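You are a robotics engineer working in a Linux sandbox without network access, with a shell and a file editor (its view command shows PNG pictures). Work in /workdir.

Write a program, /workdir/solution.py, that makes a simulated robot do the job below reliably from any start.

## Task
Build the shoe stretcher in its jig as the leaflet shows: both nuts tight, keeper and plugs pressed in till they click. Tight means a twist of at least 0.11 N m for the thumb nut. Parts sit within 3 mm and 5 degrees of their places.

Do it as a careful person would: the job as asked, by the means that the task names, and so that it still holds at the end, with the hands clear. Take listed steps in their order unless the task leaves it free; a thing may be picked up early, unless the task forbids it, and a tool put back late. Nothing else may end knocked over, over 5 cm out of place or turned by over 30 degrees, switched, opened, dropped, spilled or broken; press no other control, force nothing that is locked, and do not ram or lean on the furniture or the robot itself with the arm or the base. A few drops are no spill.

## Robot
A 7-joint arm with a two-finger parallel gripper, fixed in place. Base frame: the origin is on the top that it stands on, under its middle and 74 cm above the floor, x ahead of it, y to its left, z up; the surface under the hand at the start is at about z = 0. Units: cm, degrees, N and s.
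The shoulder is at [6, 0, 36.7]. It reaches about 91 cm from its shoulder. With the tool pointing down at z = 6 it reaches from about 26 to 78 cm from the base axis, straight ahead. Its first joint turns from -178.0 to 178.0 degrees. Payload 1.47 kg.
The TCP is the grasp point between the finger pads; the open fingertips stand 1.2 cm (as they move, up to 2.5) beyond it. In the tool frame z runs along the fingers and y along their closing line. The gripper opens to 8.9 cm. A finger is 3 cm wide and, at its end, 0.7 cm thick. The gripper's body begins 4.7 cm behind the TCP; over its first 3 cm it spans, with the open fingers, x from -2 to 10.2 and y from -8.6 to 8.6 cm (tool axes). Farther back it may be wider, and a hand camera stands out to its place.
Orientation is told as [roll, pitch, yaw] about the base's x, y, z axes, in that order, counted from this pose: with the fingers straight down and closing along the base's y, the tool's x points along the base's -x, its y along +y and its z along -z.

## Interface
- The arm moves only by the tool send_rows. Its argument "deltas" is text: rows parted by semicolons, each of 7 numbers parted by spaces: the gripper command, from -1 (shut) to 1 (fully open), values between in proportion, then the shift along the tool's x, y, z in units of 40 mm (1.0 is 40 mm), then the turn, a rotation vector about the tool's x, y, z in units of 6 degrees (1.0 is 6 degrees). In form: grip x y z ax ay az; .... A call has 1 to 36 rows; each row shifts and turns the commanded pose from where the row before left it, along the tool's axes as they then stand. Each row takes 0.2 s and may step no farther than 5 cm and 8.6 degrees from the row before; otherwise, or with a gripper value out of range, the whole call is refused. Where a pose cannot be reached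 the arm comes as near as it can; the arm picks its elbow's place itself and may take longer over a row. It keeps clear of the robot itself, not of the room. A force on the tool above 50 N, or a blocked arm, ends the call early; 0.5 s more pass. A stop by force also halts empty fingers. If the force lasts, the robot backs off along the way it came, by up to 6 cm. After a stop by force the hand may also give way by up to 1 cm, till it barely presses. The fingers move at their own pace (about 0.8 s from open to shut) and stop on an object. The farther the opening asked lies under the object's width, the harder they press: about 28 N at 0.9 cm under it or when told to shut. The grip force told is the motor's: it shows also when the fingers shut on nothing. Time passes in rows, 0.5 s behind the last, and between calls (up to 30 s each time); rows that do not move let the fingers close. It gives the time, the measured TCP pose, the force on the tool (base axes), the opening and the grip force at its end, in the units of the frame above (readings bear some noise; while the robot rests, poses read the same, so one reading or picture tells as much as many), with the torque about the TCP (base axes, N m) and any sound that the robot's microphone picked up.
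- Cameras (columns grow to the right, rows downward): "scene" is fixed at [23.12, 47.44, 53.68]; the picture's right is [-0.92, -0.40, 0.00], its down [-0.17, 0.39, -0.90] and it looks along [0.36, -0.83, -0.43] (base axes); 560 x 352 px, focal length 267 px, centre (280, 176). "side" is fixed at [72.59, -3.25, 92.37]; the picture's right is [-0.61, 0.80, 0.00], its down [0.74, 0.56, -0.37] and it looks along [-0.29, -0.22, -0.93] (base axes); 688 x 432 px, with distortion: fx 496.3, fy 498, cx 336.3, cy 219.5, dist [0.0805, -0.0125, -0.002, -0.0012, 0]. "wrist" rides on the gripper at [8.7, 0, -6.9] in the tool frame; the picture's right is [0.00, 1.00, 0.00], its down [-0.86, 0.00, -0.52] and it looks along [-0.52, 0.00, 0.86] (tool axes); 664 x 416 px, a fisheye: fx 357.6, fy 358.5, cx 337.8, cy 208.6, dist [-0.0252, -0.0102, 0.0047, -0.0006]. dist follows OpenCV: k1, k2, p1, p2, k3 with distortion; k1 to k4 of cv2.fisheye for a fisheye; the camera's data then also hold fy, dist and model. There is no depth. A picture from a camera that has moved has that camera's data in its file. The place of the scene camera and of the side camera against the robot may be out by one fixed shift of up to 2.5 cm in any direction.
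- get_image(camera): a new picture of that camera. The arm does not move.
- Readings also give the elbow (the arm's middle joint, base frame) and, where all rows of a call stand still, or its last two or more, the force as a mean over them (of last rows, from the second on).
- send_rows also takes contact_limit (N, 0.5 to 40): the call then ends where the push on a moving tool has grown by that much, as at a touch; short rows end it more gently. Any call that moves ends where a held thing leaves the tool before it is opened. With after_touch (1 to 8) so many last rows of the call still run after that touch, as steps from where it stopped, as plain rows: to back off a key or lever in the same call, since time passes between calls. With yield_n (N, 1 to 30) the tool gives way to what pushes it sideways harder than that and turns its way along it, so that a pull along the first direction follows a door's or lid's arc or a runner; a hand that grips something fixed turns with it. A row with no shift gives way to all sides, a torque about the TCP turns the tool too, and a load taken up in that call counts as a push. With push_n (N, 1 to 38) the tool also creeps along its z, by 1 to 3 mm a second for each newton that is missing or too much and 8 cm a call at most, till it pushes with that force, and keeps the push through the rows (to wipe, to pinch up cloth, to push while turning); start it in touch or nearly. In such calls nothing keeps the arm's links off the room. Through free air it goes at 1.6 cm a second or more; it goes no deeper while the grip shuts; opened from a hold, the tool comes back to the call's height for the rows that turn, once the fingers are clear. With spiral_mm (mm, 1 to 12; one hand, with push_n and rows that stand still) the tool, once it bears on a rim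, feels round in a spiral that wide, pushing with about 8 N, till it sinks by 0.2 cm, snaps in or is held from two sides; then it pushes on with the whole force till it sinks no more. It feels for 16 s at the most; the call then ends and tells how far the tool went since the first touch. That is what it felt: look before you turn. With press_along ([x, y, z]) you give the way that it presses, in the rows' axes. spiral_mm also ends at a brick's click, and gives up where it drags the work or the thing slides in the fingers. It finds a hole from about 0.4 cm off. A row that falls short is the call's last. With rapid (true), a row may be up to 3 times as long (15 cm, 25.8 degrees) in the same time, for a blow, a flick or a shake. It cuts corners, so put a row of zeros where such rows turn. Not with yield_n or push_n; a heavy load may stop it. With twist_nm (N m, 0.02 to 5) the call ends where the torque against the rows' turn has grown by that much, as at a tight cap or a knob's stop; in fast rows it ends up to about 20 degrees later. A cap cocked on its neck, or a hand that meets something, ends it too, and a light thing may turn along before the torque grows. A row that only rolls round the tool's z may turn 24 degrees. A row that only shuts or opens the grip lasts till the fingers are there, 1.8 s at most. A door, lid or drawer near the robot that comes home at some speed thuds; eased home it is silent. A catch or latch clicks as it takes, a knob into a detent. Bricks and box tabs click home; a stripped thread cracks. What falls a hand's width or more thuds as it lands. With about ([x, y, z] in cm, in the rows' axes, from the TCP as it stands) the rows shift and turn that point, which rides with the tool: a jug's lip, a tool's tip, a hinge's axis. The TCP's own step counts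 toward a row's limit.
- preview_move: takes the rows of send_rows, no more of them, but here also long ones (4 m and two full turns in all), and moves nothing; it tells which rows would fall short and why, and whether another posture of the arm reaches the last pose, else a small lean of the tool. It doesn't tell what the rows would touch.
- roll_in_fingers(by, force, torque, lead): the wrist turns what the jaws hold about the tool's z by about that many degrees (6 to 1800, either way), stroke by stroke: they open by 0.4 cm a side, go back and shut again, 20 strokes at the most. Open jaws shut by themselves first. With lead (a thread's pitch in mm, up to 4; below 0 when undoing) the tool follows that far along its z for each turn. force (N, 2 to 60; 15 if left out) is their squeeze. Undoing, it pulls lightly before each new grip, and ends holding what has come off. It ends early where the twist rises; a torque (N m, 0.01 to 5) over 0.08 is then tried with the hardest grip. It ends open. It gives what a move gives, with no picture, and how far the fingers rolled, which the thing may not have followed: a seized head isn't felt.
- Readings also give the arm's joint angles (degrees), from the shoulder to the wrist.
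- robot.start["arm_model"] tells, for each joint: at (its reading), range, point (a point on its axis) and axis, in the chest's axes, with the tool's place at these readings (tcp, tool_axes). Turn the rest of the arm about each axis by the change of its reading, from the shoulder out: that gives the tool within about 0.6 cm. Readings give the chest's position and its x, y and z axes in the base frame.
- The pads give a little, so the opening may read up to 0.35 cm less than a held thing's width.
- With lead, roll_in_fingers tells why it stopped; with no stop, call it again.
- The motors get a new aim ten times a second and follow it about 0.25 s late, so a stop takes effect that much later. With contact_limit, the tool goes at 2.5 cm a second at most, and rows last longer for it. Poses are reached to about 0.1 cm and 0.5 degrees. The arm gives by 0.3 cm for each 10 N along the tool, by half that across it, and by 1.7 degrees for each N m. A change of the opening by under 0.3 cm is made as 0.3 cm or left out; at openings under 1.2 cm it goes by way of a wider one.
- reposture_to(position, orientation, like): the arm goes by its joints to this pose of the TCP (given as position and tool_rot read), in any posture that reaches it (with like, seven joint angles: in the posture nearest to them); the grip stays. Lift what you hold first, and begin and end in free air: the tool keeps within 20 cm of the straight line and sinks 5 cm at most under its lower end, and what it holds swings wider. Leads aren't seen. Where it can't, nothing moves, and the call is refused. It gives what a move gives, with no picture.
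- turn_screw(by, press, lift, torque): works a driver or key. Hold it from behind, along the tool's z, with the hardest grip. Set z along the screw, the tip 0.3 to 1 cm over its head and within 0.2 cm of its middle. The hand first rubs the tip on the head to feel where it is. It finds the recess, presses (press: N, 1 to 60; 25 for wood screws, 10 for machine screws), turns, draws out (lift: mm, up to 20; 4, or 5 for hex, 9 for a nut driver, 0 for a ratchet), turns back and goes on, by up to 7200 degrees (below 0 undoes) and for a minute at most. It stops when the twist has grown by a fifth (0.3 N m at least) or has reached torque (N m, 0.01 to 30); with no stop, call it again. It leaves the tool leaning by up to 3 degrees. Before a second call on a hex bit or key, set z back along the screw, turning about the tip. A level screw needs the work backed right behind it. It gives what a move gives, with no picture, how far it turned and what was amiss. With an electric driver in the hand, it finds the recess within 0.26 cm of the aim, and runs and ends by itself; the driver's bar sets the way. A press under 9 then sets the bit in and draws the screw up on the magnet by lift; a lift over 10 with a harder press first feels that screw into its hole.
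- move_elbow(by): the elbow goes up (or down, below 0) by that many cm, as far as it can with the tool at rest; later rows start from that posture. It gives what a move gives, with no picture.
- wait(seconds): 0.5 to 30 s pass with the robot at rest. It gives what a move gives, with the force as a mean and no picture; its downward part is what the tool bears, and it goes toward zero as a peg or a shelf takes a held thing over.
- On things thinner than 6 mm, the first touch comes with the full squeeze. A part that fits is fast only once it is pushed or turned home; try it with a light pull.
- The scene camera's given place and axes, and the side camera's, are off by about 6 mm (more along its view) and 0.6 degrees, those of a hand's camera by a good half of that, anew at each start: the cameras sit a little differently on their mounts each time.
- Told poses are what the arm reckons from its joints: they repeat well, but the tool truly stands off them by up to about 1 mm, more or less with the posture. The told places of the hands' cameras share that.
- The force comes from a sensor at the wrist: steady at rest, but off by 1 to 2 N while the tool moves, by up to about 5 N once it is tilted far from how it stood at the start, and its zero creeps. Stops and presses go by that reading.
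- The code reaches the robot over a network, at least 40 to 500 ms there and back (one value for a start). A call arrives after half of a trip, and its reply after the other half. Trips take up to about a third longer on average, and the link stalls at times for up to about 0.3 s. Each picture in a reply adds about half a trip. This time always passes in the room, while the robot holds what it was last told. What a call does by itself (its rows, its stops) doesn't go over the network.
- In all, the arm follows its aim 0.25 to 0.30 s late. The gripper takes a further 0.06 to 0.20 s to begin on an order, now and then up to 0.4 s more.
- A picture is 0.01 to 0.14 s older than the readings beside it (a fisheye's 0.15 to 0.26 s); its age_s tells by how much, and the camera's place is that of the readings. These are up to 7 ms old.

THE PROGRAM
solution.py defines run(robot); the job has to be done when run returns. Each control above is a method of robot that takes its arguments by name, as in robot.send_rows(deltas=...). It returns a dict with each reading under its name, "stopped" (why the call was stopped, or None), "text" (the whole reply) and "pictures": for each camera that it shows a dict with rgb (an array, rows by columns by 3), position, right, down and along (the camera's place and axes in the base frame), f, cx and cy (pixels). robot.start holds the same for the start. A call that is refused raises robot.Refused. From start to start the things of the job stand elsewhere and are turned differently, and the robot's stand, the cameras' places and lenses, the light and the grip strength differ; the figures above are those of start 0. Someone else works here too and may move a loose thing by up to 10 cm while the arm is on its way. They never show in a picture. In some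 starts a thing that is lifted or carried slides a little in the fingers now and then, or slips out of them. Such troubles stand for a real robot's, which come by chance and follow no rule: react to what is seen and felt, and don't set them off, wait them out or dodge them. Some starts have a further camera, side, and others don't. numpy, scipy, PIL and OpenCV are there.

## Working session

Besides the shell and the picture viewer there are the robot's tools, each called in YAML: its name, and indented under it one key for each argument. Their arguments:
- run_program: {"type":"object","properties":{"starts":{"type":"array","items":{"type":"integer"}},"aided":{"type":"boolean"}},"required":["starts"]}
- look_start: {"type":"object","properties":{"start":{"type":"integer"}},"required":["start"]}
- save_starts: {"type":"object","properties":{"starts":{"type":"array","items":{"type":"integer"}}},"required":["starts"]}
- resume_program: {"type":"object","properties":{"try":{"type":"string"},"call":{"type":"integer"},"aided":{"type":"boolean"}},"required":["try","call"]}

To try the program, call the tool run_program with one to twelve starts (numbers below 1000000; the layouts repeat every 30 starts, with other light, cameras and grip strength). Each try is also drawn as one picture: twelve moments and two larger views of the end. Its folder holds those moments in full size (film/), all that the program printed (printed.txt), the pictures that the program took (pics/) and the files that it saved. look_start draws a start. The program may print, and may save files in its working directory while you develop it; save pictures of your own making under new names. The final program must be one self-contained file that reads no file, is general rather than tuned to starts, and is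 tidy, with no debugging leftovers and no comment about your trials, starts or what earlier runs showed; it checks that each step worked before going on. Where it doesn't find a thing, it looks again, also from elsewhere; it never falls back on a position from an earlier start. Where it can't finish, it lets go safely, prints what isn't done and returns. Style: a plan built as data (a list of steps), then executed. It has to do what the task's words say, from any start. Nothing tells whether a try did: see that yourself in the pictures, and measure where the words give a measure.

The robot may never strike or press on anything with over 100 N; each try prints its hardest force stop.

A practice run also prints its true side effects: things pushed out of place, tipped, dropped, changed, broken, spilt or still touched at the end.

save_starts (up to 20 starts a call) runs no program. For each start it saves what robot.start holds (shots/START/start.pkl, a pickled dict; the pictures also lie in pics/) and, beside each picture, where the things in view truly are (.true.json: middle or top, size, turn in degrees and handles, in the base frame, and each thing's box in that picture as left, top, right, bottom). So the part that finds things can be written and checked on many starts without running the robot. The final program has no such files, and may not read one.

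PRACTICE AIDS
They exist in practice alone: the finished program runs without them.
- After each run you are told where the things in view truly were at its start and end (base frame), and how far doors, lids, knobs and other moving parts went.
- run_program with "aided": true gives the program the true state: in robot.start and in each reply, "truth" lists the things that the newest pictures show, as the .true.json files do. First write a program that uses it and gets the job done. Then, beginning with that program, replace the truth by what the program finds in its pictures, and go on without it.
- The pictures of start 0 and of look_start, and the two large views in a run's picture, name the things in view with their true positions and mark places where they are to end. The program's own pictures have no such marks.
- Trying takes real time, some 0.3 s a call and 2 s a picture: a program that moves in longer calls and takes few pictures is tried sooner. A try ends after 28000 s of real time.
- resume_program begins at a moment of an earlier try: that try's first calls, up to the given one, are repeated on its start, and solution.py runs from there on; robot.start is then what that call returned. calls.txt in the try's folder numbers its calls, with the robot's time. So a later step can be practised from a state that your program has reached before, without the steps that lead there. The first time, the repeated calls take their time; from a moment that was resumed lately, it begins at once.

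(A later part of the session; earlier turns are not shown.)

```bash
cd /workdir/dev; cat src/00_head.py src/10_arm.py src/20_view.py src/30_jig.py
```

```text
"""Builds the shoe stretcher in its jig. Units: cm, N and, inside the program, radians."""
import math
from contextlib import suppress
from dataclasses import dataclass, field, replace
from functools import cached_property

import cv2
import numpy as np
from scipy import ndimage
from scipy.optimize import least_squares
from scipy.spatial import ConvexHull
from scipy.spatial.transform import Rotation

X, Y, Z = np.eye(3)
DOWN = np.diag([-1.0, 1.0, -1.0])
rad = np.radians


class Trouble(Exception):
    """A step did not work as planned."""


def unit(v):
    v = np.asarray(v, float)
    return v / np.maximum(np.linalg.norm(v, axis=-1, keepdims=True), 1e-12)


def turn(rotvec):
    return Rotation.from_rotvec(rotvec).as_matrix()


def turn_of(matrix):
    return Rotation.from_matrix(matrix).as_rotvec()


def wrap(angle):
    return (angle + np.pi) % (2 * np.pi) - np.pi


def pose(position=(0, 0, 0), rotation=np.eye(3)):
    """A 4 x 4 pose, or a stack of them."""
    position, rotation = np.asarray(position, float), np.asarray(rotation, float)
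    out = np.zeros(np.broadcast_shapes(position.shape[:-1], rotation.shape[:-2]) + (4, 4))
    out[..., :3, :3], out[..., :3, 3], out[..., 3, 3] = rotation, position, 1.0
    return out


def flat(x, y, z=0.0, yaw=0.0):
    return pose((x, y, z), turn(Z * yaw))


def inv(T):
    back = np.swapaxes(T[..., :3, :3], -1, -2)
    return pose(-(back @ T[..., :3, 3:])[..., 0], back)


def apply(T, points):
    return np.asarray(points, float) @ np.swapaxes(T[..., :3, :3], -1, -2) + (
        T[:3, 3] if T.ndim == 2 else T[..., None, :3, 3])


def shifted(T, by):
    return pose(T[..., :3, 3] + by, T[..., :3, :3])


def yaw_of(T):
    return np.arctan2(T[..., 1, 0], T[..., 0, 0])


def tilt_of(T):
    return np.arccos(np.clip(T[..., 2, 2], -1, 1))


def gap(A, B):
    """Distance and angle between two poses."""
    return np.linalg.norm(A[:3, 3] - B[:3, 3]), np.linalg.norm(turn_of(A[:3, :3].T @ B[:3, :3]))


def between(A, B, share):
    """Poses on the straight way from A to B."""
    share = np.asarray(share, float)[:, None]
    return pose(A[:3, 3] + share * (B[:3, 3] - A[:3, 3]), A[:3, :3] @ turn(share * turn_of(A[:3, :3].T @ B[:3, :3])))


def hand_axes(yaw, pitch=0.0, roll=0.0):
    """Tool axes: fingers down, pitched (above 0 lifts the camera), rolled, then turned about the vertical."""
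    yaw, pitch, roll = (np.asarray(a, float)[..., None] for a in (yaw, pitch, roll))
    return turn(yaw * Z) @ turn(roll * X) @ turn(pitch * Y) @ DOWN


def box(x, y, z):
    return np.array([(a, b, c) for a in x for b in y for c in z], float)


def ring(radius, z, count=16, at=(0, 0)):
    angle = np.arange(count) * 2 * np.pi / count
    return np.c_[at[0] + radius * np.cos(angle), at[1] + radius * np.sin(angle), np.full(count, z)]


def prism(polygon, low, high):
    return np.array([(x, y, z) for z in (low, high) for x, y in np.asarray(polygon)[:, :2]], float)


def turned(*levels, count=20, at=(0, 0)):
    """A round piece about an upright axis, from (radius, z) pairs."""
    return np.concatenate([ring(radius * 1.005, z, count, at) for radius, z in levels])


# ---------------------------------------------------------------- the arm

FULL_OPENING = 8.89
PLATE = ((-13.7, 13.9), (-13.0, 21.7), (7.3, 10.1))
CAMERA_MOUNT = pose((8.65, 0, -6.87), [[0, -0.8563, -0.5165], [1, 0, 0], [0, -0.5165, 0.8563]])


def tip_depth(opening):
    """How far the fingertips stand beyond the TCP at an opening."""
    swing = np.arcsin(0.6448 - (FULL_OPENING - opening) / 11.0)
    return 5.5 * np.cos(swing) - 3.0


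class Chain:
    """The arm's kinematics, for many postures at a time."""

    def __init__(self, start):
        model = start['arm_model']
        chest = np.array(start['chest position'], float)
        self.rest = rad(model['at'])
        self.low, self.high = rad(model['range']).T
        self.points = np.array(model['point']) + chest
        self.axes = unit(model['axis'])
        self.tool = pose(np.array(model['tcp']) + chest, turn(turn_of(np.array(model['tool_axes']).T)))
        self.shoulder = self.points[0]
        self.cross = np.array([np.cross(np.eye(3), a) for a in self.axes])

    def forward(self, q):
        """Tool poses, and the joints' points and axes."""
        R, t = np.broadcast_to(np.eye(3), (len(q), 3, 3)), np.zeros((len(q), 3))
        points, axes = np.empty((len(q), 7, 3)), np.empty((len(q), 7, 3))
        sin, cos = np.sin(q - self.rest), np.cos(q - self.rest)
        for j, K in enumerate(self.cross):
            points[:, j], axes[:, j] = R @ self.points[j] + t, R @ self.axes[j]
            R = R @ (np.eye(3) + sin[:, j, None, None] * K + (1 - cos[:, j, None, None]) * (K @ K))
            t = points[:, j] - R @ self.points[j]
        return pose(t, R) @ self.tool, points, axes

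    def azimuth(self, T):
        return np.arctan2(T[..., 1, 3] - self.shoulder[1], T[..., 0, 3] - self.shoulder[0])

    def solve(self, goals, seed=None, rounds=24):
        """Elbow-up postures for tool poses, and whether each is reached with room to spare in the joints."""
        if seed is None:
            wrist = shifted(goals, -20 * goals[:, :3, 2])
            q = np.tile(rad([0, 20, 0, 120, 0, 45, 0]), (len(goals), 1))
            q[:, 0] = self.azimuth(wrist)
            q[:, 6] = wrap(q[:, 0] - np.arctan2(-goals[:, 0, 1], goals[:, 1, 1]) + np.pi)
        else:
            q = np.array(np.broadcast_to(seed, (len(goals), 7)))
        damping = np.diag([1, 1, 40, 1, 1, 1, 1]) * 1.5
        for _ in range(rounds):
            T, points, axes = self.forward(q)
            miss = np.c_[goals[:, :3, 3] - T[:, :3, 3], 20 * turn_of(goals[:, :3, :3] @ np.swapaxes(T[:, :3, :3], 1, 2))]
            Jt = np.concatenate([np.cross(axes, T[:, None, :3, 3] - points), 20 * axes], 2)
            pull = (Jt @ miss[..., None])[..., 0]
            pull[:, 2] -= 0.3 * damping[2, 2] * q[:, 2]
            step = np.linalg.solve(Jt @ np.swapaxes(Jt, 1, 2) + damping, pull[..., None])[..., 0]
            q = q + step * np.minimum(1, 0.5 / np.maximum(abs(step).max(1, keepdims=True), 1e-9))
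            q[:, 6] = wrap(q[:, 6])
            q[:, :6] = np.clip(q[:, :6], np.maximum(self.low, rad([-175, -116, -175, 30, -175, -95, -175]))[:6], self.high[:6])
        spare = np.minimum(q - self.low, self.high - q)
        return q, (np.linalg.norm(miss, axis=1) < 0.15) & (spare.min(1) > rad(6)) & (q[:, 1] > rad(-18))


# ---------------------------------------------------------------- pictures

def soft(value):
    return 0.5 + 0.5 * np.tanh(0.5 * value)


@dataclass
class Lens:
    """What all pictures share: the camera's place on the tool, gains that undo its colour cast, the grey pockets."""
    mount: np.ndarray = field(default_factory=CAMERA_MOUNT.copy)
    gains: np.ndarray = field(default_factory=lambda: np.ones(3, np.float32))
    pockets: list = field(default_factory=list)


class View:
    """One picture of the wrist camera."""

    def __init__(self, picture, hand, opening, lens):
        self.rgb = np.asarray(picture['rgb'], np.float32)
        self.focal = np.array([picture['f'], picture.get('fy', picture['f'])])
        self.centre = np.array([picture['cx'], picture['cy']])
        self.dist = np.asarray(picture['dist'], float)
        self.hand, self.opening, self.lens = hand, opening, lens
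        self.size = np.array(self.rgb.shape[1::-1])
        self.cache = {}

    @property
    def camera(self):
        return self.hand @ self.lens.mount

    @property
    def eye(self):
        return self.camera[:3, 3]

    def bend(self, angle):
        a2, k = angle * angle, self.dist
        return 1 + a2 * (k[0] + a2 * (k[1] + a2 * (k[2] + a2 * k[3])))

    def project(self, points):
        camera = self.camera
        local = (points - camera[:3, 3]) @ camera[:3, :3]
        radius = np.maximum(np.hypot(local[..., 0], local[..., 1]), 1e-9)
        angle = np.minimum(np.arctan2(radius, local[..., 2]), 1.35)
        return self.centre + self.focal * local[..., :2] * (angle * self.bend(angle) / radius)[..., None]

    def rays(self, pixels):
        m = (np.asarray(pixels, float) - self.centre) / self.focal
        bent = np.maximum(np.linalg.norm(m, axis=-1), 1e-9)
        angle = bent
        for _ in range(6):
            angle = bent / self.bend(angle)
        return np.concatenate([m * (np.sin(angle) / bent)[..., None], np.cos(angle)[..., None]], -1) @ self.camera[:3, :3].T

    def at_height(self, pixels, z):
        rays = self.rays(pixels)
        return self.eye + rays * ((z - self.eye[2]) / np.minimum(rays[..., 2], -1e-3))[..., None]

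    @staticmethod
    def read(image, pixels, outside=0.0):
        listed = np.asarray(pixels, np.float32).reshape(-1, 2)
        grid = np.resize(listed, (len(listed) // 256 + 1, 256, 2))
        values = cv2.remap(image, grid, None, cv2.INTER_LINEAR, borderValue=(outside,) * 4)
        return values.reshape((-1,) + image.shape[2:])[:len(listed)].reshape(np.shape(pixels)[:-1] + image.shape[2:])

    def mask(self, pieces, grow=0):
        """1 where the picture shows any of these convex pieces."""
        mask, axis = np.zeros(self.rgb.shape[:2], np.uint8), self.camera[:3, 2]
        for piece in pieces:
            if (unit(piece - self.eye) @ axis).max() > 0.3:
                cv2.fillConvexPoly(mask, np.int32(16 * cv2.convexHull(np.float32(self.project(piece)))), 1, shift=4)
        return cv2.dilate(mask, np.ones((2 * grow + 1,) * 2, np.uint8))

    @property
    def clear(self):
        """1 where the picture shows the room and not the fingers or the lens's rim."""
        if 'clear' not in self.cache:
            disc = cv2.circle(np.zeros(self.rgb.shape[:2], np.uint8), np.int32(self.centre).tolist(), int(self.focal[0]), 1, -1)
            fingers = self.mask([apply(self.hand, piece) for piece in finger_pieces(self.opening)], 2)
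            self.cache['clear'] = np.float32(cv2.erode(disc, np.ones((5, 5), np.uint8), borderValue=0) > fingers)
        return self.cache['clear']

    def cover(self, pieces):
        """Leaves out of the clear part of the picture what these pieces hide."""
        self.cache['clear'] = self.clear * (1 - self.mask(pieces, 2))

    def sees(self, points):
        return (self.read(self.clear, self.project(points)) > 0.99) & ~behind_stand(self.eye, points)

    @property
    def green(self):
        if 'green' not in self.cache:
            self.cache['green'] = self.rgb @ np.float32([-0.385, 1, -0.615])
        return self.cache['green']

    def layer(self, name):
        """For each pixel: how well it fits a material's colour, its log brightness, or how much it is a dark spot."""
        if name not in self.cache:
            rgb = cv2.GaussianBlur(self.rgb, (0, 0), 0.7)
            r, light, b = cv2.split(np.log(rgb * self.lens.gains + 4))
            redder, warmer = r - light, light - b
            grey = soft((0.18 - np.hypot(redder, warmer + 0.03)) / 0.025)
            glare = soft((rgb[..., 1] - 238) / 3) * np.maximum(soft((rgb[..., 2] - 222) / 4), soft((warmer - 0.42) / 0.02))
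            glare = np.maximum(glare, 0.85 * soft((rgb[..., 1] - 249) / 1.5))
            bright = np.log(rgb @ np.float32([0.5, 0.4, 0.1]) + 10)
            blurs = [cv2.GaussianBlur(bright, (0, 0), s) for s in (0.9, 1.5, 2.5, 4.2, 7.0)]
            spot = np.max([wide - fine for fine, wide in zip(blurs, blurs[2:])], 0)
            red, green, blue = cv2.split(rgb * self.lens.gains)
            dull = (0.62 * soft((19 - red + blue) / 2.5) + 0.38 * soft((6 - red + blue) / 2)) * soft((red - green + 10) / 1.5)
            dark, steel = soft((105 - green) / 8), np.maximum(grey * soft((light - 3.9) / 0.08), glare)
            scale = np.clip(self.scale(self.at_height(self.centre, 1.0)), 3, 32)
            shade = cv2.morphologyEx(light, cv2.MORPH_BLACKHAT, np.ones((int(2.8 * scale) | 1,) * 2, np.uint8))
            pocket = self.mask(self.lens.pockets, 2) > 0
            dark = np.where(pocket, dark * (0.45 * soft((shade - 0.33) / 0.05) + 0.55 * soft((shade - 0.8) / 0.08)), dark)
            steel = np.where(pocket, 0.45 * steel, steel)
            ringed = cv2.morphologyEx(dull * dark, cv2.MORPH_CLOSE, cv2.getStructuringElement(cv2.MORPH_ELLIPSE, (int(1.3 * scale) | 1,) * 2))
            self.cache.update(
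                edge=np.minimum(np.hypot(*np.gradient(blurs[0])) / 0.08, 1),
                tones=np.log(rgb + 12), bright=bright, spot=np.clip(spot / 0.25, 0, 1), black=np.maximum(dull * dark, ringed * soft((6 - red + blue) / 2)), steel=steel,
                brass=np.maximum(soft((warmer - 0.52 - 0.3 * np.maximum(0, 4.4 - light)) / 0.035), 0.7 * glare),
                red=soft((redder - warmer - 0.27) / 0.035) * soft((redder - 0.3) / 0.03),
                wood=soft((light - 4.72) / 0.12 + np.minimum(0.035 - redder + warmer, 0.1) / 0.025)
                * soft((redder - 0.07) / 0.015) * soft((0.52 - warmer) / 0.03))
        return self.cache[name]

    def value(self, name, points, unseen=0.0):
        return np.where(self.sees(points), self.read(self.layer(name), self.project(points)), unseen)

    def scale(self, point):
        """Pixels to a cm at a point."""
        return self.focal[0] / np.linalg.norm(point - self.eye, axis=-1)


def behind_stand(eye, points):
    """Whether the robot's plate hides points from an eye."""
    hidden = False
    for z in (PLATE[2][0], PLATE[2][1]):
        share = np.clip((z - points[..., 2:]) / np.maximum(eye[..., 2:] - points[..., 2:], 1e-3), 0, 1)
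        x, y, _ = np.moveaxis(points + share * (eye - points), -1, 0)
        hidden = hidden | (x > PLATE[0][0]) & (x < PLATE[0][1]) & (y > PLATE[1][0]) & (y < PLATE[1][1])
    return hidden


def finger_pieces(opening):
    """Convex pieces that cover the fingers and their links, in the tool frame."""
    half, tip = opening / 2, tip_depth(opening)
    pieces = [box((-1.5, 1.5), (half, half + 0.7), (tip, tip - 4.6)),
              box((-0.9, 0.9), (half, half + 1.45), (tip - 1.5, tip - 4.6)),
              np.r_[box((-1.6, 1.6), (half + 0.2, half + 2.2), (tip - 3.9, tip - 6.5)),
                    box((-1.6, 1.6), (half + 0.2, half + 4.6), (tip - 5.6, tip - 6.5))]]
    return [piece * (1, side, 1) for piece in pieces for side in (1, -1)]


def steepest(view, image, pixels, normals, reach):
    """Offsets along the normals to where the image falls fastest, and how fast it falls there."""
    steps = np.arange(-reach - 1, reach + 1.1, 0.5)
    line = pixels[:, None] + steps[:, None] * normals[:, None]
    fall = -2 * ndimage.gaussian_filter1d(view.read(image, line), 1.5, axis=1, order=1, mode='nearest')
    best = np.clip((fall * (1 - 0.3 * (steps / reach) ** 2)).argmax(1), 1, len(steps) - 2)
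    before, peak, after = (fall[np.arange(len(fall)), best + k] for k in (-1, 0, 1))
    offset = steps[best] + np.clip(0.25 * (before - after) / np.minimum(before - 2 * peak + after, -1e-6), -0.5, 0.5)
    return offset, np.where(abs(offset) < reach, peak, 0.0)


def image_normals(view, points, tangents, outward):
    """Pixels of edge points, and the unit normals of their edges there, pointing outward."""
    pixels = view.project(points)
    along = view.project(points + 0.02 * tangents) - pixels
    normals = unit(np.stack([along[:, 1], -along[:, 0]], 1))
    return pixels, normals * np.sign(((view.project(points + 0.02 * outward) - pixels) * normals).sum(1))[:, None]


# ---------------------------------------------------------------- the jig, and the camera's mount

JIG_TOP, POCKET_FLOOR = 1.6, 1.2
JIG_GREEN = np.array([82, 125, 102])
JIG_OUTLINE = np.array([(-17, -6), (17, -6), (17, 6), (-17, 6)], float)
TOE_POCKET = np.array([(-1.57, 0.82), (15.05, 0.82), (15.02, 1.36), (14.25, 2.64), (13.52, 3.34), (12.46, 3.94),
                       (11.42, 4.27), (10.44, 4.45), (8.82, 4.57), (7.26, 4.54), (2.24, 3.99), (-1.57, 3.56)])
HEEL_POCKET = np.array([(-10.02, -2.77), (-10.02, 2.77), (-12.7, 2.77), (-13.46, 2.62), (-14.1, 2.35), (-14.9, 1.65),
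                        (-15.3, 1.02), (-15.52, 0), (-15.3, -1.02), (-14.9, -1.65), (-14.1, -2.35), (-13.46, -2.62),
                        (-12.7, -2.77)])
POCKETS = [TOE_POCKET, TOE_POCKET[::-1] * (1, -1), HEEL_POCKET]


def along_polygon(polygon, step):
    """Points on a counter-clockwise polygon, with their tangents and outward normals, at z = 0."""
    points, tangents = [], []
    for a, b in zip(polygon, np.roll(polygon, -1, 0)):
        count = max(1, int(np.linalg.norm(b - a) / step))
        points += [a + (b - a) * (k + 0.5) / count for k in range(count)]
        tangents += [unit(b - a)] * count
    points, tangents = (np.c_[np.array(v), np.zeros(len(v))] for v in (points, tangents))
    return points, tangents, np.cross(tangents, Z)


JIG_EDGES = [np.concatenate(v) for v in zip(along_polygon(JIG_OUTLINE, 0.4),
                                            *(along_polygon(p[::-1], 0.4) for p in POCKETS))]


def spot_jig(views):
    """The jig's rough pose, by matching its green top in the pictures; None if they don't show it."""
    scale, corner = 1.5, np.array([-40.0, -90.0])
    grid = np.stack(np.meshgrid(np.arange(220), np.arange(270)), -1) / scale + corner
    grid = np.concatenate([grid, np.full(grid.shape[:2] + (1,), JIG_TOP)], -1)
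    votes, seen = 0.0, 1e-3
    for view in views:
        pixels = view.project(grid)
        clear = view.read(view.clear, pixels)
        votes = votes + clear * view.read(np.float32(view.green > 0.065 * view.rgb.sum(2) + 2), pixels)
        seen = seen + clear
    green = np.float32(np.where(seen > 0.5, 2 * votes / seen - 1, 0))
    best = (0.0, None)
    for yaw in rad(np.arange(0, 360, 3)):
        kernel = np.zeros((65, 65), np.float32)
        for polygon, value in [(JIG_OUTLINE * (1.12, 1.35), -1), (JIG_OUTLINE, 1)] + [(p, -1) for p in POCKETS]:
            corners = polygon @ turn(Z * yaw)[:2, :2].T * scale + 32
            cv2.fillPoly(kernel, [np.int32(corners * 16)], value, shift=4)
        kernel = np.where(kernel > 0, 0.5 / (kernel > 0).sum(), 0.5 * kernel / (kernel < 0).sum())
        _, score, _, (col, row) = cv2.minMaxLoc(cv2.filter2D(green, -1, np.float32(kernel), borderType=cv2.BORDER_CONSTANT))
        if score > best[0]:
            best = score, flat(*grid[row, col, :2], 0, yaw)
    return best[1] if best[0] > 0.55 else None


def fit_jig(views, jig, reaches, mount=None):
    """Fits the jig's pose to its edges in the pictures; and with it the camera's mount, in place, if that is given."""
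    points, tangents, outward = JIG_EDGES
    points = points + Z * JIG_TOP
    state = np.r_[jig[:2, 3], yaw_of(jig)]
    usual, spread = state, np.array([0.3, 0.3, 0.003])
    if mount is not None:
        state = np.r_[state, mount[:3, 3] - CAMERA_MOUNT[:3, 3], turn_of(CAMERA_MOUNT[:3, :3].T @ mount[:3, :3])]
        usual, spread = np.r_[usual, np.zeros(6)], np.r_[9, 9, 9, [0.35] * 3, [rad(0.35)] * 3]

    def placed(values):
        if mount is not None:
            mount[:] = pose(CAMERA_MOUNT[:3, 3] + values[3:6], CAMERA_MOUNT[:3, :3] @ turn(values[6:]))
        return flat(values[0], values[1], 0, values[2])

    def misses(values):
        T = placed(values)
        return np.concatenate([((view.project(apply(T, model)) - pixels) * normals).sum(1)
                               for view, model, pixels, normals in marks] + [3 * (values - usual) / spread])

    for reach in reaches:
        jig, marks = placed(state), []
        for view in views:
            world = apply(jig, points)
            pixels, normals = image_normals(view, world, tangents @ jig[:3, :3].T, outward @ jig[:3, :3].T)
            span = max(2.5, reach * view.focal[0] / np.linalg.norm(view.eye - jig[:3, 3]))
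            offset, fall = steepest(view, view.green, pixels, normals, span)
            good = view.sees(world) & (fall > max(1.5, 0.4 * np.percentile(fall, 70)))
            marks.append((view, points[good], (pixels + offset[:, None] * normals)[good], normals[good]))
        state = least_squares(misses, state, loss='soft_l1', f_scale=0.4, x_scale='jac', max_nfev=12).x
    return placed(state)


def calibrate(views, jig, lens):
    """Sets the camera's mount by the jig's edges and its gains by the jig's green; gives the jig's pose."""
    jig = fit_jig(views, jig, (1.3, 0.8, 0.4, 0.25, 0.15, 0.15), lens.mount)
    patch = apply(jig, box(np.arange(-9, -2, 0.7), np.arange(-5, 5.5), [JIG_TOP]))
    green = np.concatenate([view.read(view.rgb, view.project(patch))[view.sees(patch)] for view in views])
    lens.gains = np.float32(JIG_GREEN / np.median(green, 0))
    lens.pockets = [apply(jig, prism(pocket, POCKET_FLOOR, JIG_TOP)) for pocket in POCKETS]
    for view in views:
        view.cache.clear()
    return jig
```

```bash
cd /workdir/dev; cat src/35_shapes.py src/40_space.py
```

```text
# ---------------------------------------------------------------- the things' shapes

@dataclass
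class Grip:
    """A place to pinch a thing. The jaws close along `across`, or in any direction square to `around`.

    The fingertips reach one of `depths` beyond the centre. A `rough` grip only serves to shift the thing.
    """
    centre: tuple
    width: float
    pieces: tuple
    across: np.ndarray = None
    around: np.ndarray = None
    depths: tuple = (0.6, 0.4, 0.25)
    rough: float = 0.0


@dataclass(eq=False)
class Shape:
    """Convex pieces with the colour that outlines them, dark holes that face up, and points of known colour.

    `rests` are the tilts at which it may be found lying, `lays` those at which it is best let go on the way to upright.
    """
    name: str
    pieces: list
    centre: tuple
    holes: np.ndarray = field(default_factory=lambda: np.zeros((0, 3)))
    samples: list = field(default_factory=list)
    grips: list = field(default_factory=list)
    creases: list = field(default_factory=list)
    rests: tuple = (0,)
    lays: tuple = (0,)
    round: bool = False
    alike: list = field(default_factory=lambda: [np.eye(4)])

    def __post_init__(self):
        self.centre, self.holes = np.array(self.centre, float), np.array(self.holes, float)
        self.points = np.concatenate([piece for piece, _ in self.pieces])
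        self.size = np.linalg.norm(self.points - self.centre, axis=1).max()
        self.colour = self.pieces[0][1]

    @cached_property
    def faces(self):
        """The face planes of each piece."""
        return [np.unique(ConvexHull(piece).equations.round(4), axis=0) for piece, _ in self.pieces]


HALF_TURNS = [np.eye(4), flat(0, 0, 0, np.pi)]


def lying(*levels, count=16):
    """A round piece about the x axis, from (radius, x) pairs."""
    return turned(*levels, count=count)[:, [2, 0, 1]]


def toe_shape(side):
    """A toe half; its rounded side faces side * y."""
    def section(x, top):
        width = np.interp(x, [-8.25, 0.5, 2.1, 3.7, 4.7, 5.7, 6.75, 7.45, 8.25], [2.6, 3.55, 3.6, 3.47, 3.29, 2.95, 2.35, 1.66, 0.4])
        return [(x, side * (y - 1.8), z) for y, z in
                [(0, 0), (width, 0), (width, top - 1.2), (0.88 * width, top - 0.35), (0.62 * width, top), (0, top)]]

    def loft(*stations):
        return np.concatenate([section(x, top) for x, top in stations]), None

    mirror = np.array([1, side, 1])
    stud = np.array([5.55, -0.5, 0]) * mirror
    top = np.r_[box((-7.6, -5.4), (-1.3, -0.2), [2.6]), box((-4.1, -1.9), (-1.3, 0), [4.0]), box((1.2, 3.4, 4.6), (-1.3, 0.6), [2.6])]
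    return Shape('toe half', [loft((-8.25, 2.6), (0.5, 2.6), (2.1, 2.6), (3.7, 2.6), (4.7, 2.6), (5.7, 2.6), (6.95, 2.6), (8.25, 1.8)),
                              loft((-4.75, 4.0), (-1.35, 4.0), (0.75, 2.6)),
                              (turned((0.21, 2.6), (0.21, 4.3), count=8, at=stud), 'steel')],
                 (-0.7, -0.2 * side, 1.5), np.array([(-3.03, -0.49, 4.07), (-6.43, -0.59, 2.67), (2.17, -0.1, 2.67)]) * mirror,
                 [(top * mirror, 'wood', 1.0)],
                 [Grip((2.0, 0, 1.25), 3.6, (0, 1), across=Y),
                  Grip((-2.6, -0.15 * side, 1.6), 3.3, (0, 1), across=Y, rough=0.3),
                  Grip((-6.0, -0.35 * side, 1.3), 3.0, (0, 1), across=Y, rough=1.5),
                  Grip(stud + Z * 3.6, 0.42, (2,), around=Z, rough=3.0)])


def heel_shape():
    back = ring(2.7, 0, 24)[6:19]
    top = box((-1.3, -0.2, 2.1), (-1.9, -1.1, 1.1, 1.9), [4.5])
    return Shape('heel block', [(prism(np.r_[back, [(2.7, -2.7, 0), (2.7, 2.7, 0)]], 0, 4.55), None)], (0.3, 0, 2.2),
                 [(0.9, 1.6, 4.57), (0.9, -1.6, 4.57)],
                 [(top, 'wood', 1.2), (box((3.3, 3.8), (-2, -1, 1, 2), [4.5]), 'wood', -0.3),
                  (box((-1.5, -0.5, 0.5, 1.5), [0], [4.5]), 'spot', 0.3)],
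                 [Grip((1.0, 0, 3.0), 5.4, (0,), across=Y, depths=(1.2, 0.4)),
                  Grip((0, 0, 2.2), 5.4, (0,), across=X, depths=(1.0, 0.4))])


def spindle_shape():
    yoke = np.array([(8.0, -0.85), (9.25, -2.9), (10.8, -2.9), (10.8, 2.9), (9.25, 2.9), (8.0, 0.85)])
    cuts = np.r_[np.linspace(-7.7, 0.3, 5), np.linspace(1.4, 8.0, 5)]
    rod = [(lying((0.41, a), (0.41, b), count=12), 'steel') for a, b in zip(cuts, cuts[1:]) if b != 1.4]
    pins = [(turned((0.27, -0.6), (0.27, -1.2), (0.17, -1.45), count=8, at=(9.9, y)), None) for y in (-2.1, 2.1)]
    return Shape('spindle', [(lying((0.95, -10.8), (1.25, -10.5), (1.25, -8.6), (0.7, -7.7)), 'red'),
                             (lying((1.48, 0.35), (1.48, 1.35), count=20), 'brass'), (prism(yoke, 0.6, 0.6), 'steel'),
                             (prism(yoke, -0.6, 0.55), None)] + rod + pins, (0.85, 0, 0),
                 samples=[(box([-9.4], [0], [0]), 'red', 1.0), (box([0.85], (-0.9, 0, 0.9), [0]), 'brass', 1.5),
                          (box((-6, -4, -2, 3, 5, 7), [0], [0]), 'steel', 1.0), (box((9.3, 10.3), (-2.2, -1, 1, 2.2), [0.6]), 'steel', 1.0)],
                 grips=[Grip((x, 0, 0), 1.0, tuple(range(4, 12)), around=X, depths=(0.9, 0.5), rough=max(0, -0.3 * x))
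                        for x in (3.3, 4.8, -1.7, -3.5, -5.3)])


def link_shape():
    end = ring(0.9, 0, 20)[:11]
    outline = np.r_[end + 2.2 * Y, -end - 2.2 * Y]
    return Shape('toe link', [(prism(outline, 0.3, 0.4), 'steel'), (prism(outline, 0, 0.3), None)], (0, 0, 0.2),
                 [(0, 2.2, 0.36), (0, -2.2, 0.36)], alike=HALF_TURNS,
                 grips=[Grip((0, 0, 0.2), 1.8, (0, 1), across=X, depths=(0.45, 0.3, 0.1)),
                        Grip((0, 0, 0.2), 6.2, (0, 1), across=Y, depths=(0.45, 0.3, 0.1), rough=1.0)])


TOES = {side: toe_shape(side) for side in (1, -1)}
HEEL, SPINDLE, LINK = heel_shape(), spindle_shape(), link_shape()
KEEPER = Shape('keeper', [(box((-0.88, 0.88), (-2.26, 2.26), (0.94, 1.63)), 'brass')]
               + [(turned((0.27, 0.94), (0.27, 0.25), (0.12, 0), count=10, at=(0, y)), 'brass') for y in (-1.6, 1.6)],
               (0, 0, 1.25), creases=[box((-0.88, 0.88), (-2.26, 2.26), [z])[[0, 1, 3, 2]] for z in (0.94, 1.63)],
               rests=(0, 53, 90, 180), lays=(0, 53, 90, 100, 108), alike=HALF_TURNS,
               grips=[Grip((0, 0, 1.28), 1.8, (0, 1, 2), across=X, depths=(0.5, 0.35, 0.22, 0, -0.15)),
                      Grip((0, 0, 1.28), 4.6, (0, 1, 2), across=Y, depths=(0.5, 0.35, 0.22, 0, -0.15))])
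NUT = Shape('thumb nut', [(turned((0.76, 0), (0.85, 0.09), (0.85, 0.91), (0.76, 1.0)), 'brass')], (0, 0, 0.5), [(0, 0, 1.0)],
            creases=[ring(r, z, 20) for r in (0.8, 0.27) for z in (0, 1.0)], rests=(0, 90), lays=(0, 20, 40), round=True,
            alike=[np.eye(4), pose(Z, DOWN)], grips=[Grip((0, 0, 0.5), 1.7, (0,), around=Z, depths=(0.3, 0.15, 0.55, 0, -0.15))])
PLUG = Shape('plug', [(turned((0.93, 0.93), (0.92, 1.66), (0.66, 1.9), (0.05, 2.0)), 'black'),
                      (turned((0.28, 0.93), (0.28, 0.3), (0.15, 0), count=10), 'black')], (0, 0, 1.35),
             creases=[ring(0.93, 0.93, 20), ring(0.92, 1.66, 20)], rests=(0, 51, 93, 143, 171, 180), lays=(0, 51, 91, 100), round=True,
             grips=[Grip((0, 0, 1.3), 1.86, (0, 1), around=Z, depths=(0.5, 0.3, 0.18, 0, -0.15))])
SPACER, KNURLED_NUT, SLEEVE = (Shape(name, [(turned((radius, 0), (radius, top)), colour)], (0, 0, top / 2), round=True)
                               for name, radius, top, colour in [('spacer', 1.35, 1.35, 'brass'), ('knurled nut', 1.7, 1.4, 'black'),
                                                                 ('sleeve', 2.8, 5.0, 'red')])
BOARD = Shape('parts board', [(box((-21.75, 21.75), (-6.75, 6.75), (0.75, 0.8)), 'wood')]
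              + [(box(x, y, (0.8, top)), None) for x, y, top in [
                  ((-19.35, -2.15), (3.8, 5.6), 2.1), ((-11.25, -9.25), (-4.7, -1.7), 2.55), ((0.65, 2.75), (-4.4, -2.0), 2.4),
                  ((8.1, 9.4), (-1.15, 1.7), 1.7), ((17.9, 19.25), (-2.05, 2.65), 2.1)]], (0, 0, 0.8),
              [(x, 4.72, 2.15) for x in (-18.55, -13.35, -8.15, -2.95)] + [(18.6, y, 2.15) for y in (-1.27, 1.93)],
              [(np.r_[box(np.arange(-21, 22, 3), (-6.1, 6.1), [0.8]), box((-21, 21), np.arange(-6, 7), [0.8])], 'wood', 1.0),
               (np.r_[box(np.arange(-21, 22, 3), (-7.6, 7.4), [0.8]), box((-22.6, 22.6), np.arange(-6, 7), [0.8])], 'wood', -1.0)])
LEAN = turn(X * rad(63))
LEAFLET = Shape('leaflet', [(box((-21, 21), (0, 9), [0]) @ LEAN.T, 'steel')], (0, 0, 0), samples=[
    (np.r_[box(np.arange(-20, 21, 2), [0.6], [0]), box((-20.4, 20.4), np.arange(1, 9), [0])] @ LEAN.T, 'steel', 1.0),
    (np.r_[box(np.arange(-20, 21, 2), [-0.6], [0]), box((-21.8, 21.8), np.arange(1, 9), [0])] @ LEAN.T, 'steel', -1.0)])


# ---------------------------------------------------------------- free space

def filled(corners, step):
    """Points on the edges and faces of a box given by its 8 corners, in the order of box()."""
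    c = corners.reshape(2, 2, 2, 3)
    counts = [max(2, math.ceil(np.linalg.norm(e - c[0, 0, 0]) / step) + 1) for e in (c[1, 0, 0], c[0, 1, 0], c[0, 0, 1])]
    share = np.stack(np.meshgrid(*(np.linspace(0, 1, n) for n in counts), indexing='ij'), -1).reshape(-1, 3)
    share = share[((share == 0) | (share == 1)).any(1)]
    weights = np.stack([1 - share, share], -1)
    return np.einsum('ni,nj,nk,ijkd->nd', weights[:, 0], weights[:, 1], weights[:, 2], c)


def finger_points(opening, narrowest=None, margin=0.1):
    """Points on the fingers, which taper to their ends, over the way that they close from `opening` to `narrowest`."""
    inner = (opening if narrowest is None else narrowest) / 2
    half, tip = opening / 2, max(tip_depth(opening), tip_depth(2 * inner))
    across, outer = (-1.5 - margin, 1.5 + margin), half + 0.7 + margin
    end = box(across, (inner, outer), (tip, tip - 1.5))
    end[[3, 7], 1] += 0.3
    points = np.r_[filled(end, 0.4), filled(box(across, (inner, outer + 0.6), (tip - 1.5, tip - 4.0)), 0.8)]
    return np.r_[points, points * (1, -1, 1)]


def body_points(opening):
    """Points on the fingers' links, the gripper's body and the camera."""
    half, tip = opening / 2, tip_depth(opening)
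    return np.concatenate([filled(box((-1.6, 1.6), (-half - 2.2, half + 2.2), (tip - 4.0, tip - 5.6)), 1.6),
                           filled(box((-2, 2), (-half - 4.2, half + 4.2), (tip - 5.9, -8.0)), 1.8),
                           filled(box((6.8, 10.4), (-2.2, 2.2), (-4.7, -10.0)), 1.8),
                           filled(box((3.0, 9.0), (-1.2, 1.2), (-8.5, -13.0)), 1.8),
                           filled(box((-3.0, 3.0), (-6.0, 6.0), (-8.0, -11.0)), 2.0)]
                          + [ring(4.8, z, 14) for z in np.arange(-11, -26, -2.5)])


BOWL = np.r_[ring(1.0, 0, 12), ring(0.87, -0.5, 10), ring(0.5, -0.87, 6), [-Z]]


def link_points(points):
    """Points on the undersides of the forearm and the wrist, from the joints' points of many postures."""
    elbow, wrist, head = points[:, 3], points[:, 5], points[:, 6]
    balls = [(elbow + (wrist - elbow) * s, 7.5) for s in np.linspace(0, 1, 6)] + [((wrist + head) / 2, 6.0)]
    return np.concatenate([centre[:, None] + radius * BOWL for centre, radius in balls], 1)


class Heights:
    """The height of whatever stands at each spot of the bench."""

    CORNER, CELL, SHAPE = np.array([-40.0, -90.0]), 0.125, (1440, 1200)

    def __init__(self, floor=0.0, cells=None):
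        self.cells = np.full(self.SHAPE, floor, np.float32) if cells is None else cells
        self.coarse = None

    def plus(self, pieces):
        heights = Heights(cells=self.cells.copy())
        for piece in pieces:
            heights.add(piece)
        return heights

    def add(self, points, top=None, sunk=False):
        """Enters a convex piece, as high as its highest point; sunk: a hollow with its floor at `top`."""
        hull = cv2.convexHull(np.float32((points[:, :2] - self.CORNER) / self.CELL))[:, 0]
        low = np.clip(np.floor(hull.min(0)).astype(int), 0, self.SHAPE[::-1])
        high = np.clip(np.ceil(hull.max(0)).astype(int) + 1, 0, self.SHAPE[::-1])
        patch = self.cells[low[1]:high[1], low[0]:high[0]]
        if patch.size:
            mask = np.zeros(patch.shape, np.uint8)
            cv2.fillConvexPoly(mask, np.int32((hull - low) * 16), 1, shift=4)
            top = points[:, 2].max() if top is None else top
            patch[mask > 0] = top if sunk else np.maximum(patch[mask > 0], top)
        self.coarse = None

    def at(self, points, wide=False):
        """Heights under points; wide: the greatest within about 1 cm."""
        cells, size = self.cells, self.CELL
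        if wide:
            if self.coarse is None:
                self.coarse = cv2.dilate(np.ascontiguousarray(cv2.dilate(cells, np.ones((5, 5)))[::4, ::4]), np.ones((3, 3)))
            cells, size = self.coarse, 4 * size
        index = np.rint((points[..., :2] - self.CORNER) / size).astype(int)
        return cells[np.clip(index[..., 1], 0, cells.shape[0] - 1), np.clip(index[..., 0], 0, cells.shape[1] - 1)]

    def room(self, points, wide=False):
        """The least height of each set of points over what is under them."""
        return (points[..., 2] - self.at(points, wide)).min(-1)


def in_sight(heights, points, eyes, start):
    """Whether nothing stands between points and eyes, from a distance `start` off the points on."""
    line = points[..., None, :] + unit(eyes - points)[..., None, :] * np.geomspace(start, 16, 40)[:, None]
    return (line[..., 2] > heights.at(line)).all(-1) & ~behind_stand(eyes, points)


def robot_stand():
    """The raised plate that carries the arm, the arm's own column and the post behind it."""
    return [box(*PLATE), ring(6.5, 22.0, 16, (6, 0)), ring(3.0, 44.0, 12, (6, 0)), ring(4.5, 90.0, 12, (-10, 17))]


def under_plate(points):
    """Whether any of the points lies under the raised plate, or nearly."""
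    low, high = np.array(PLATE).T
    return ((points[:, :2] > low[:2] - 0.8) & (points[:, :2] < high[:2] + 0.8) & (points[:, 2:] < low[2])).all(1).any()


def leaflet_steps(T):
    """Boxes that cover a leaning leaflet and its stand."""
    return [apply(T, box((-21.2, 21.2), (y - 0.15, 20), [min(27, 2 * y + 0.5)])) for y in np.arange(0, 14, 0.25)]


# In the jig's frame: the wall behind the bench, and the things of the next job.
WALL = box((-150, 150), (43.5, 150), [200])
NEXT_JOB = [box((44.5, 95), (-5, 24), [5.5]), box((52, 95), (-8, 24), [18]), box((43, 95), (23, 50), [27])]
```

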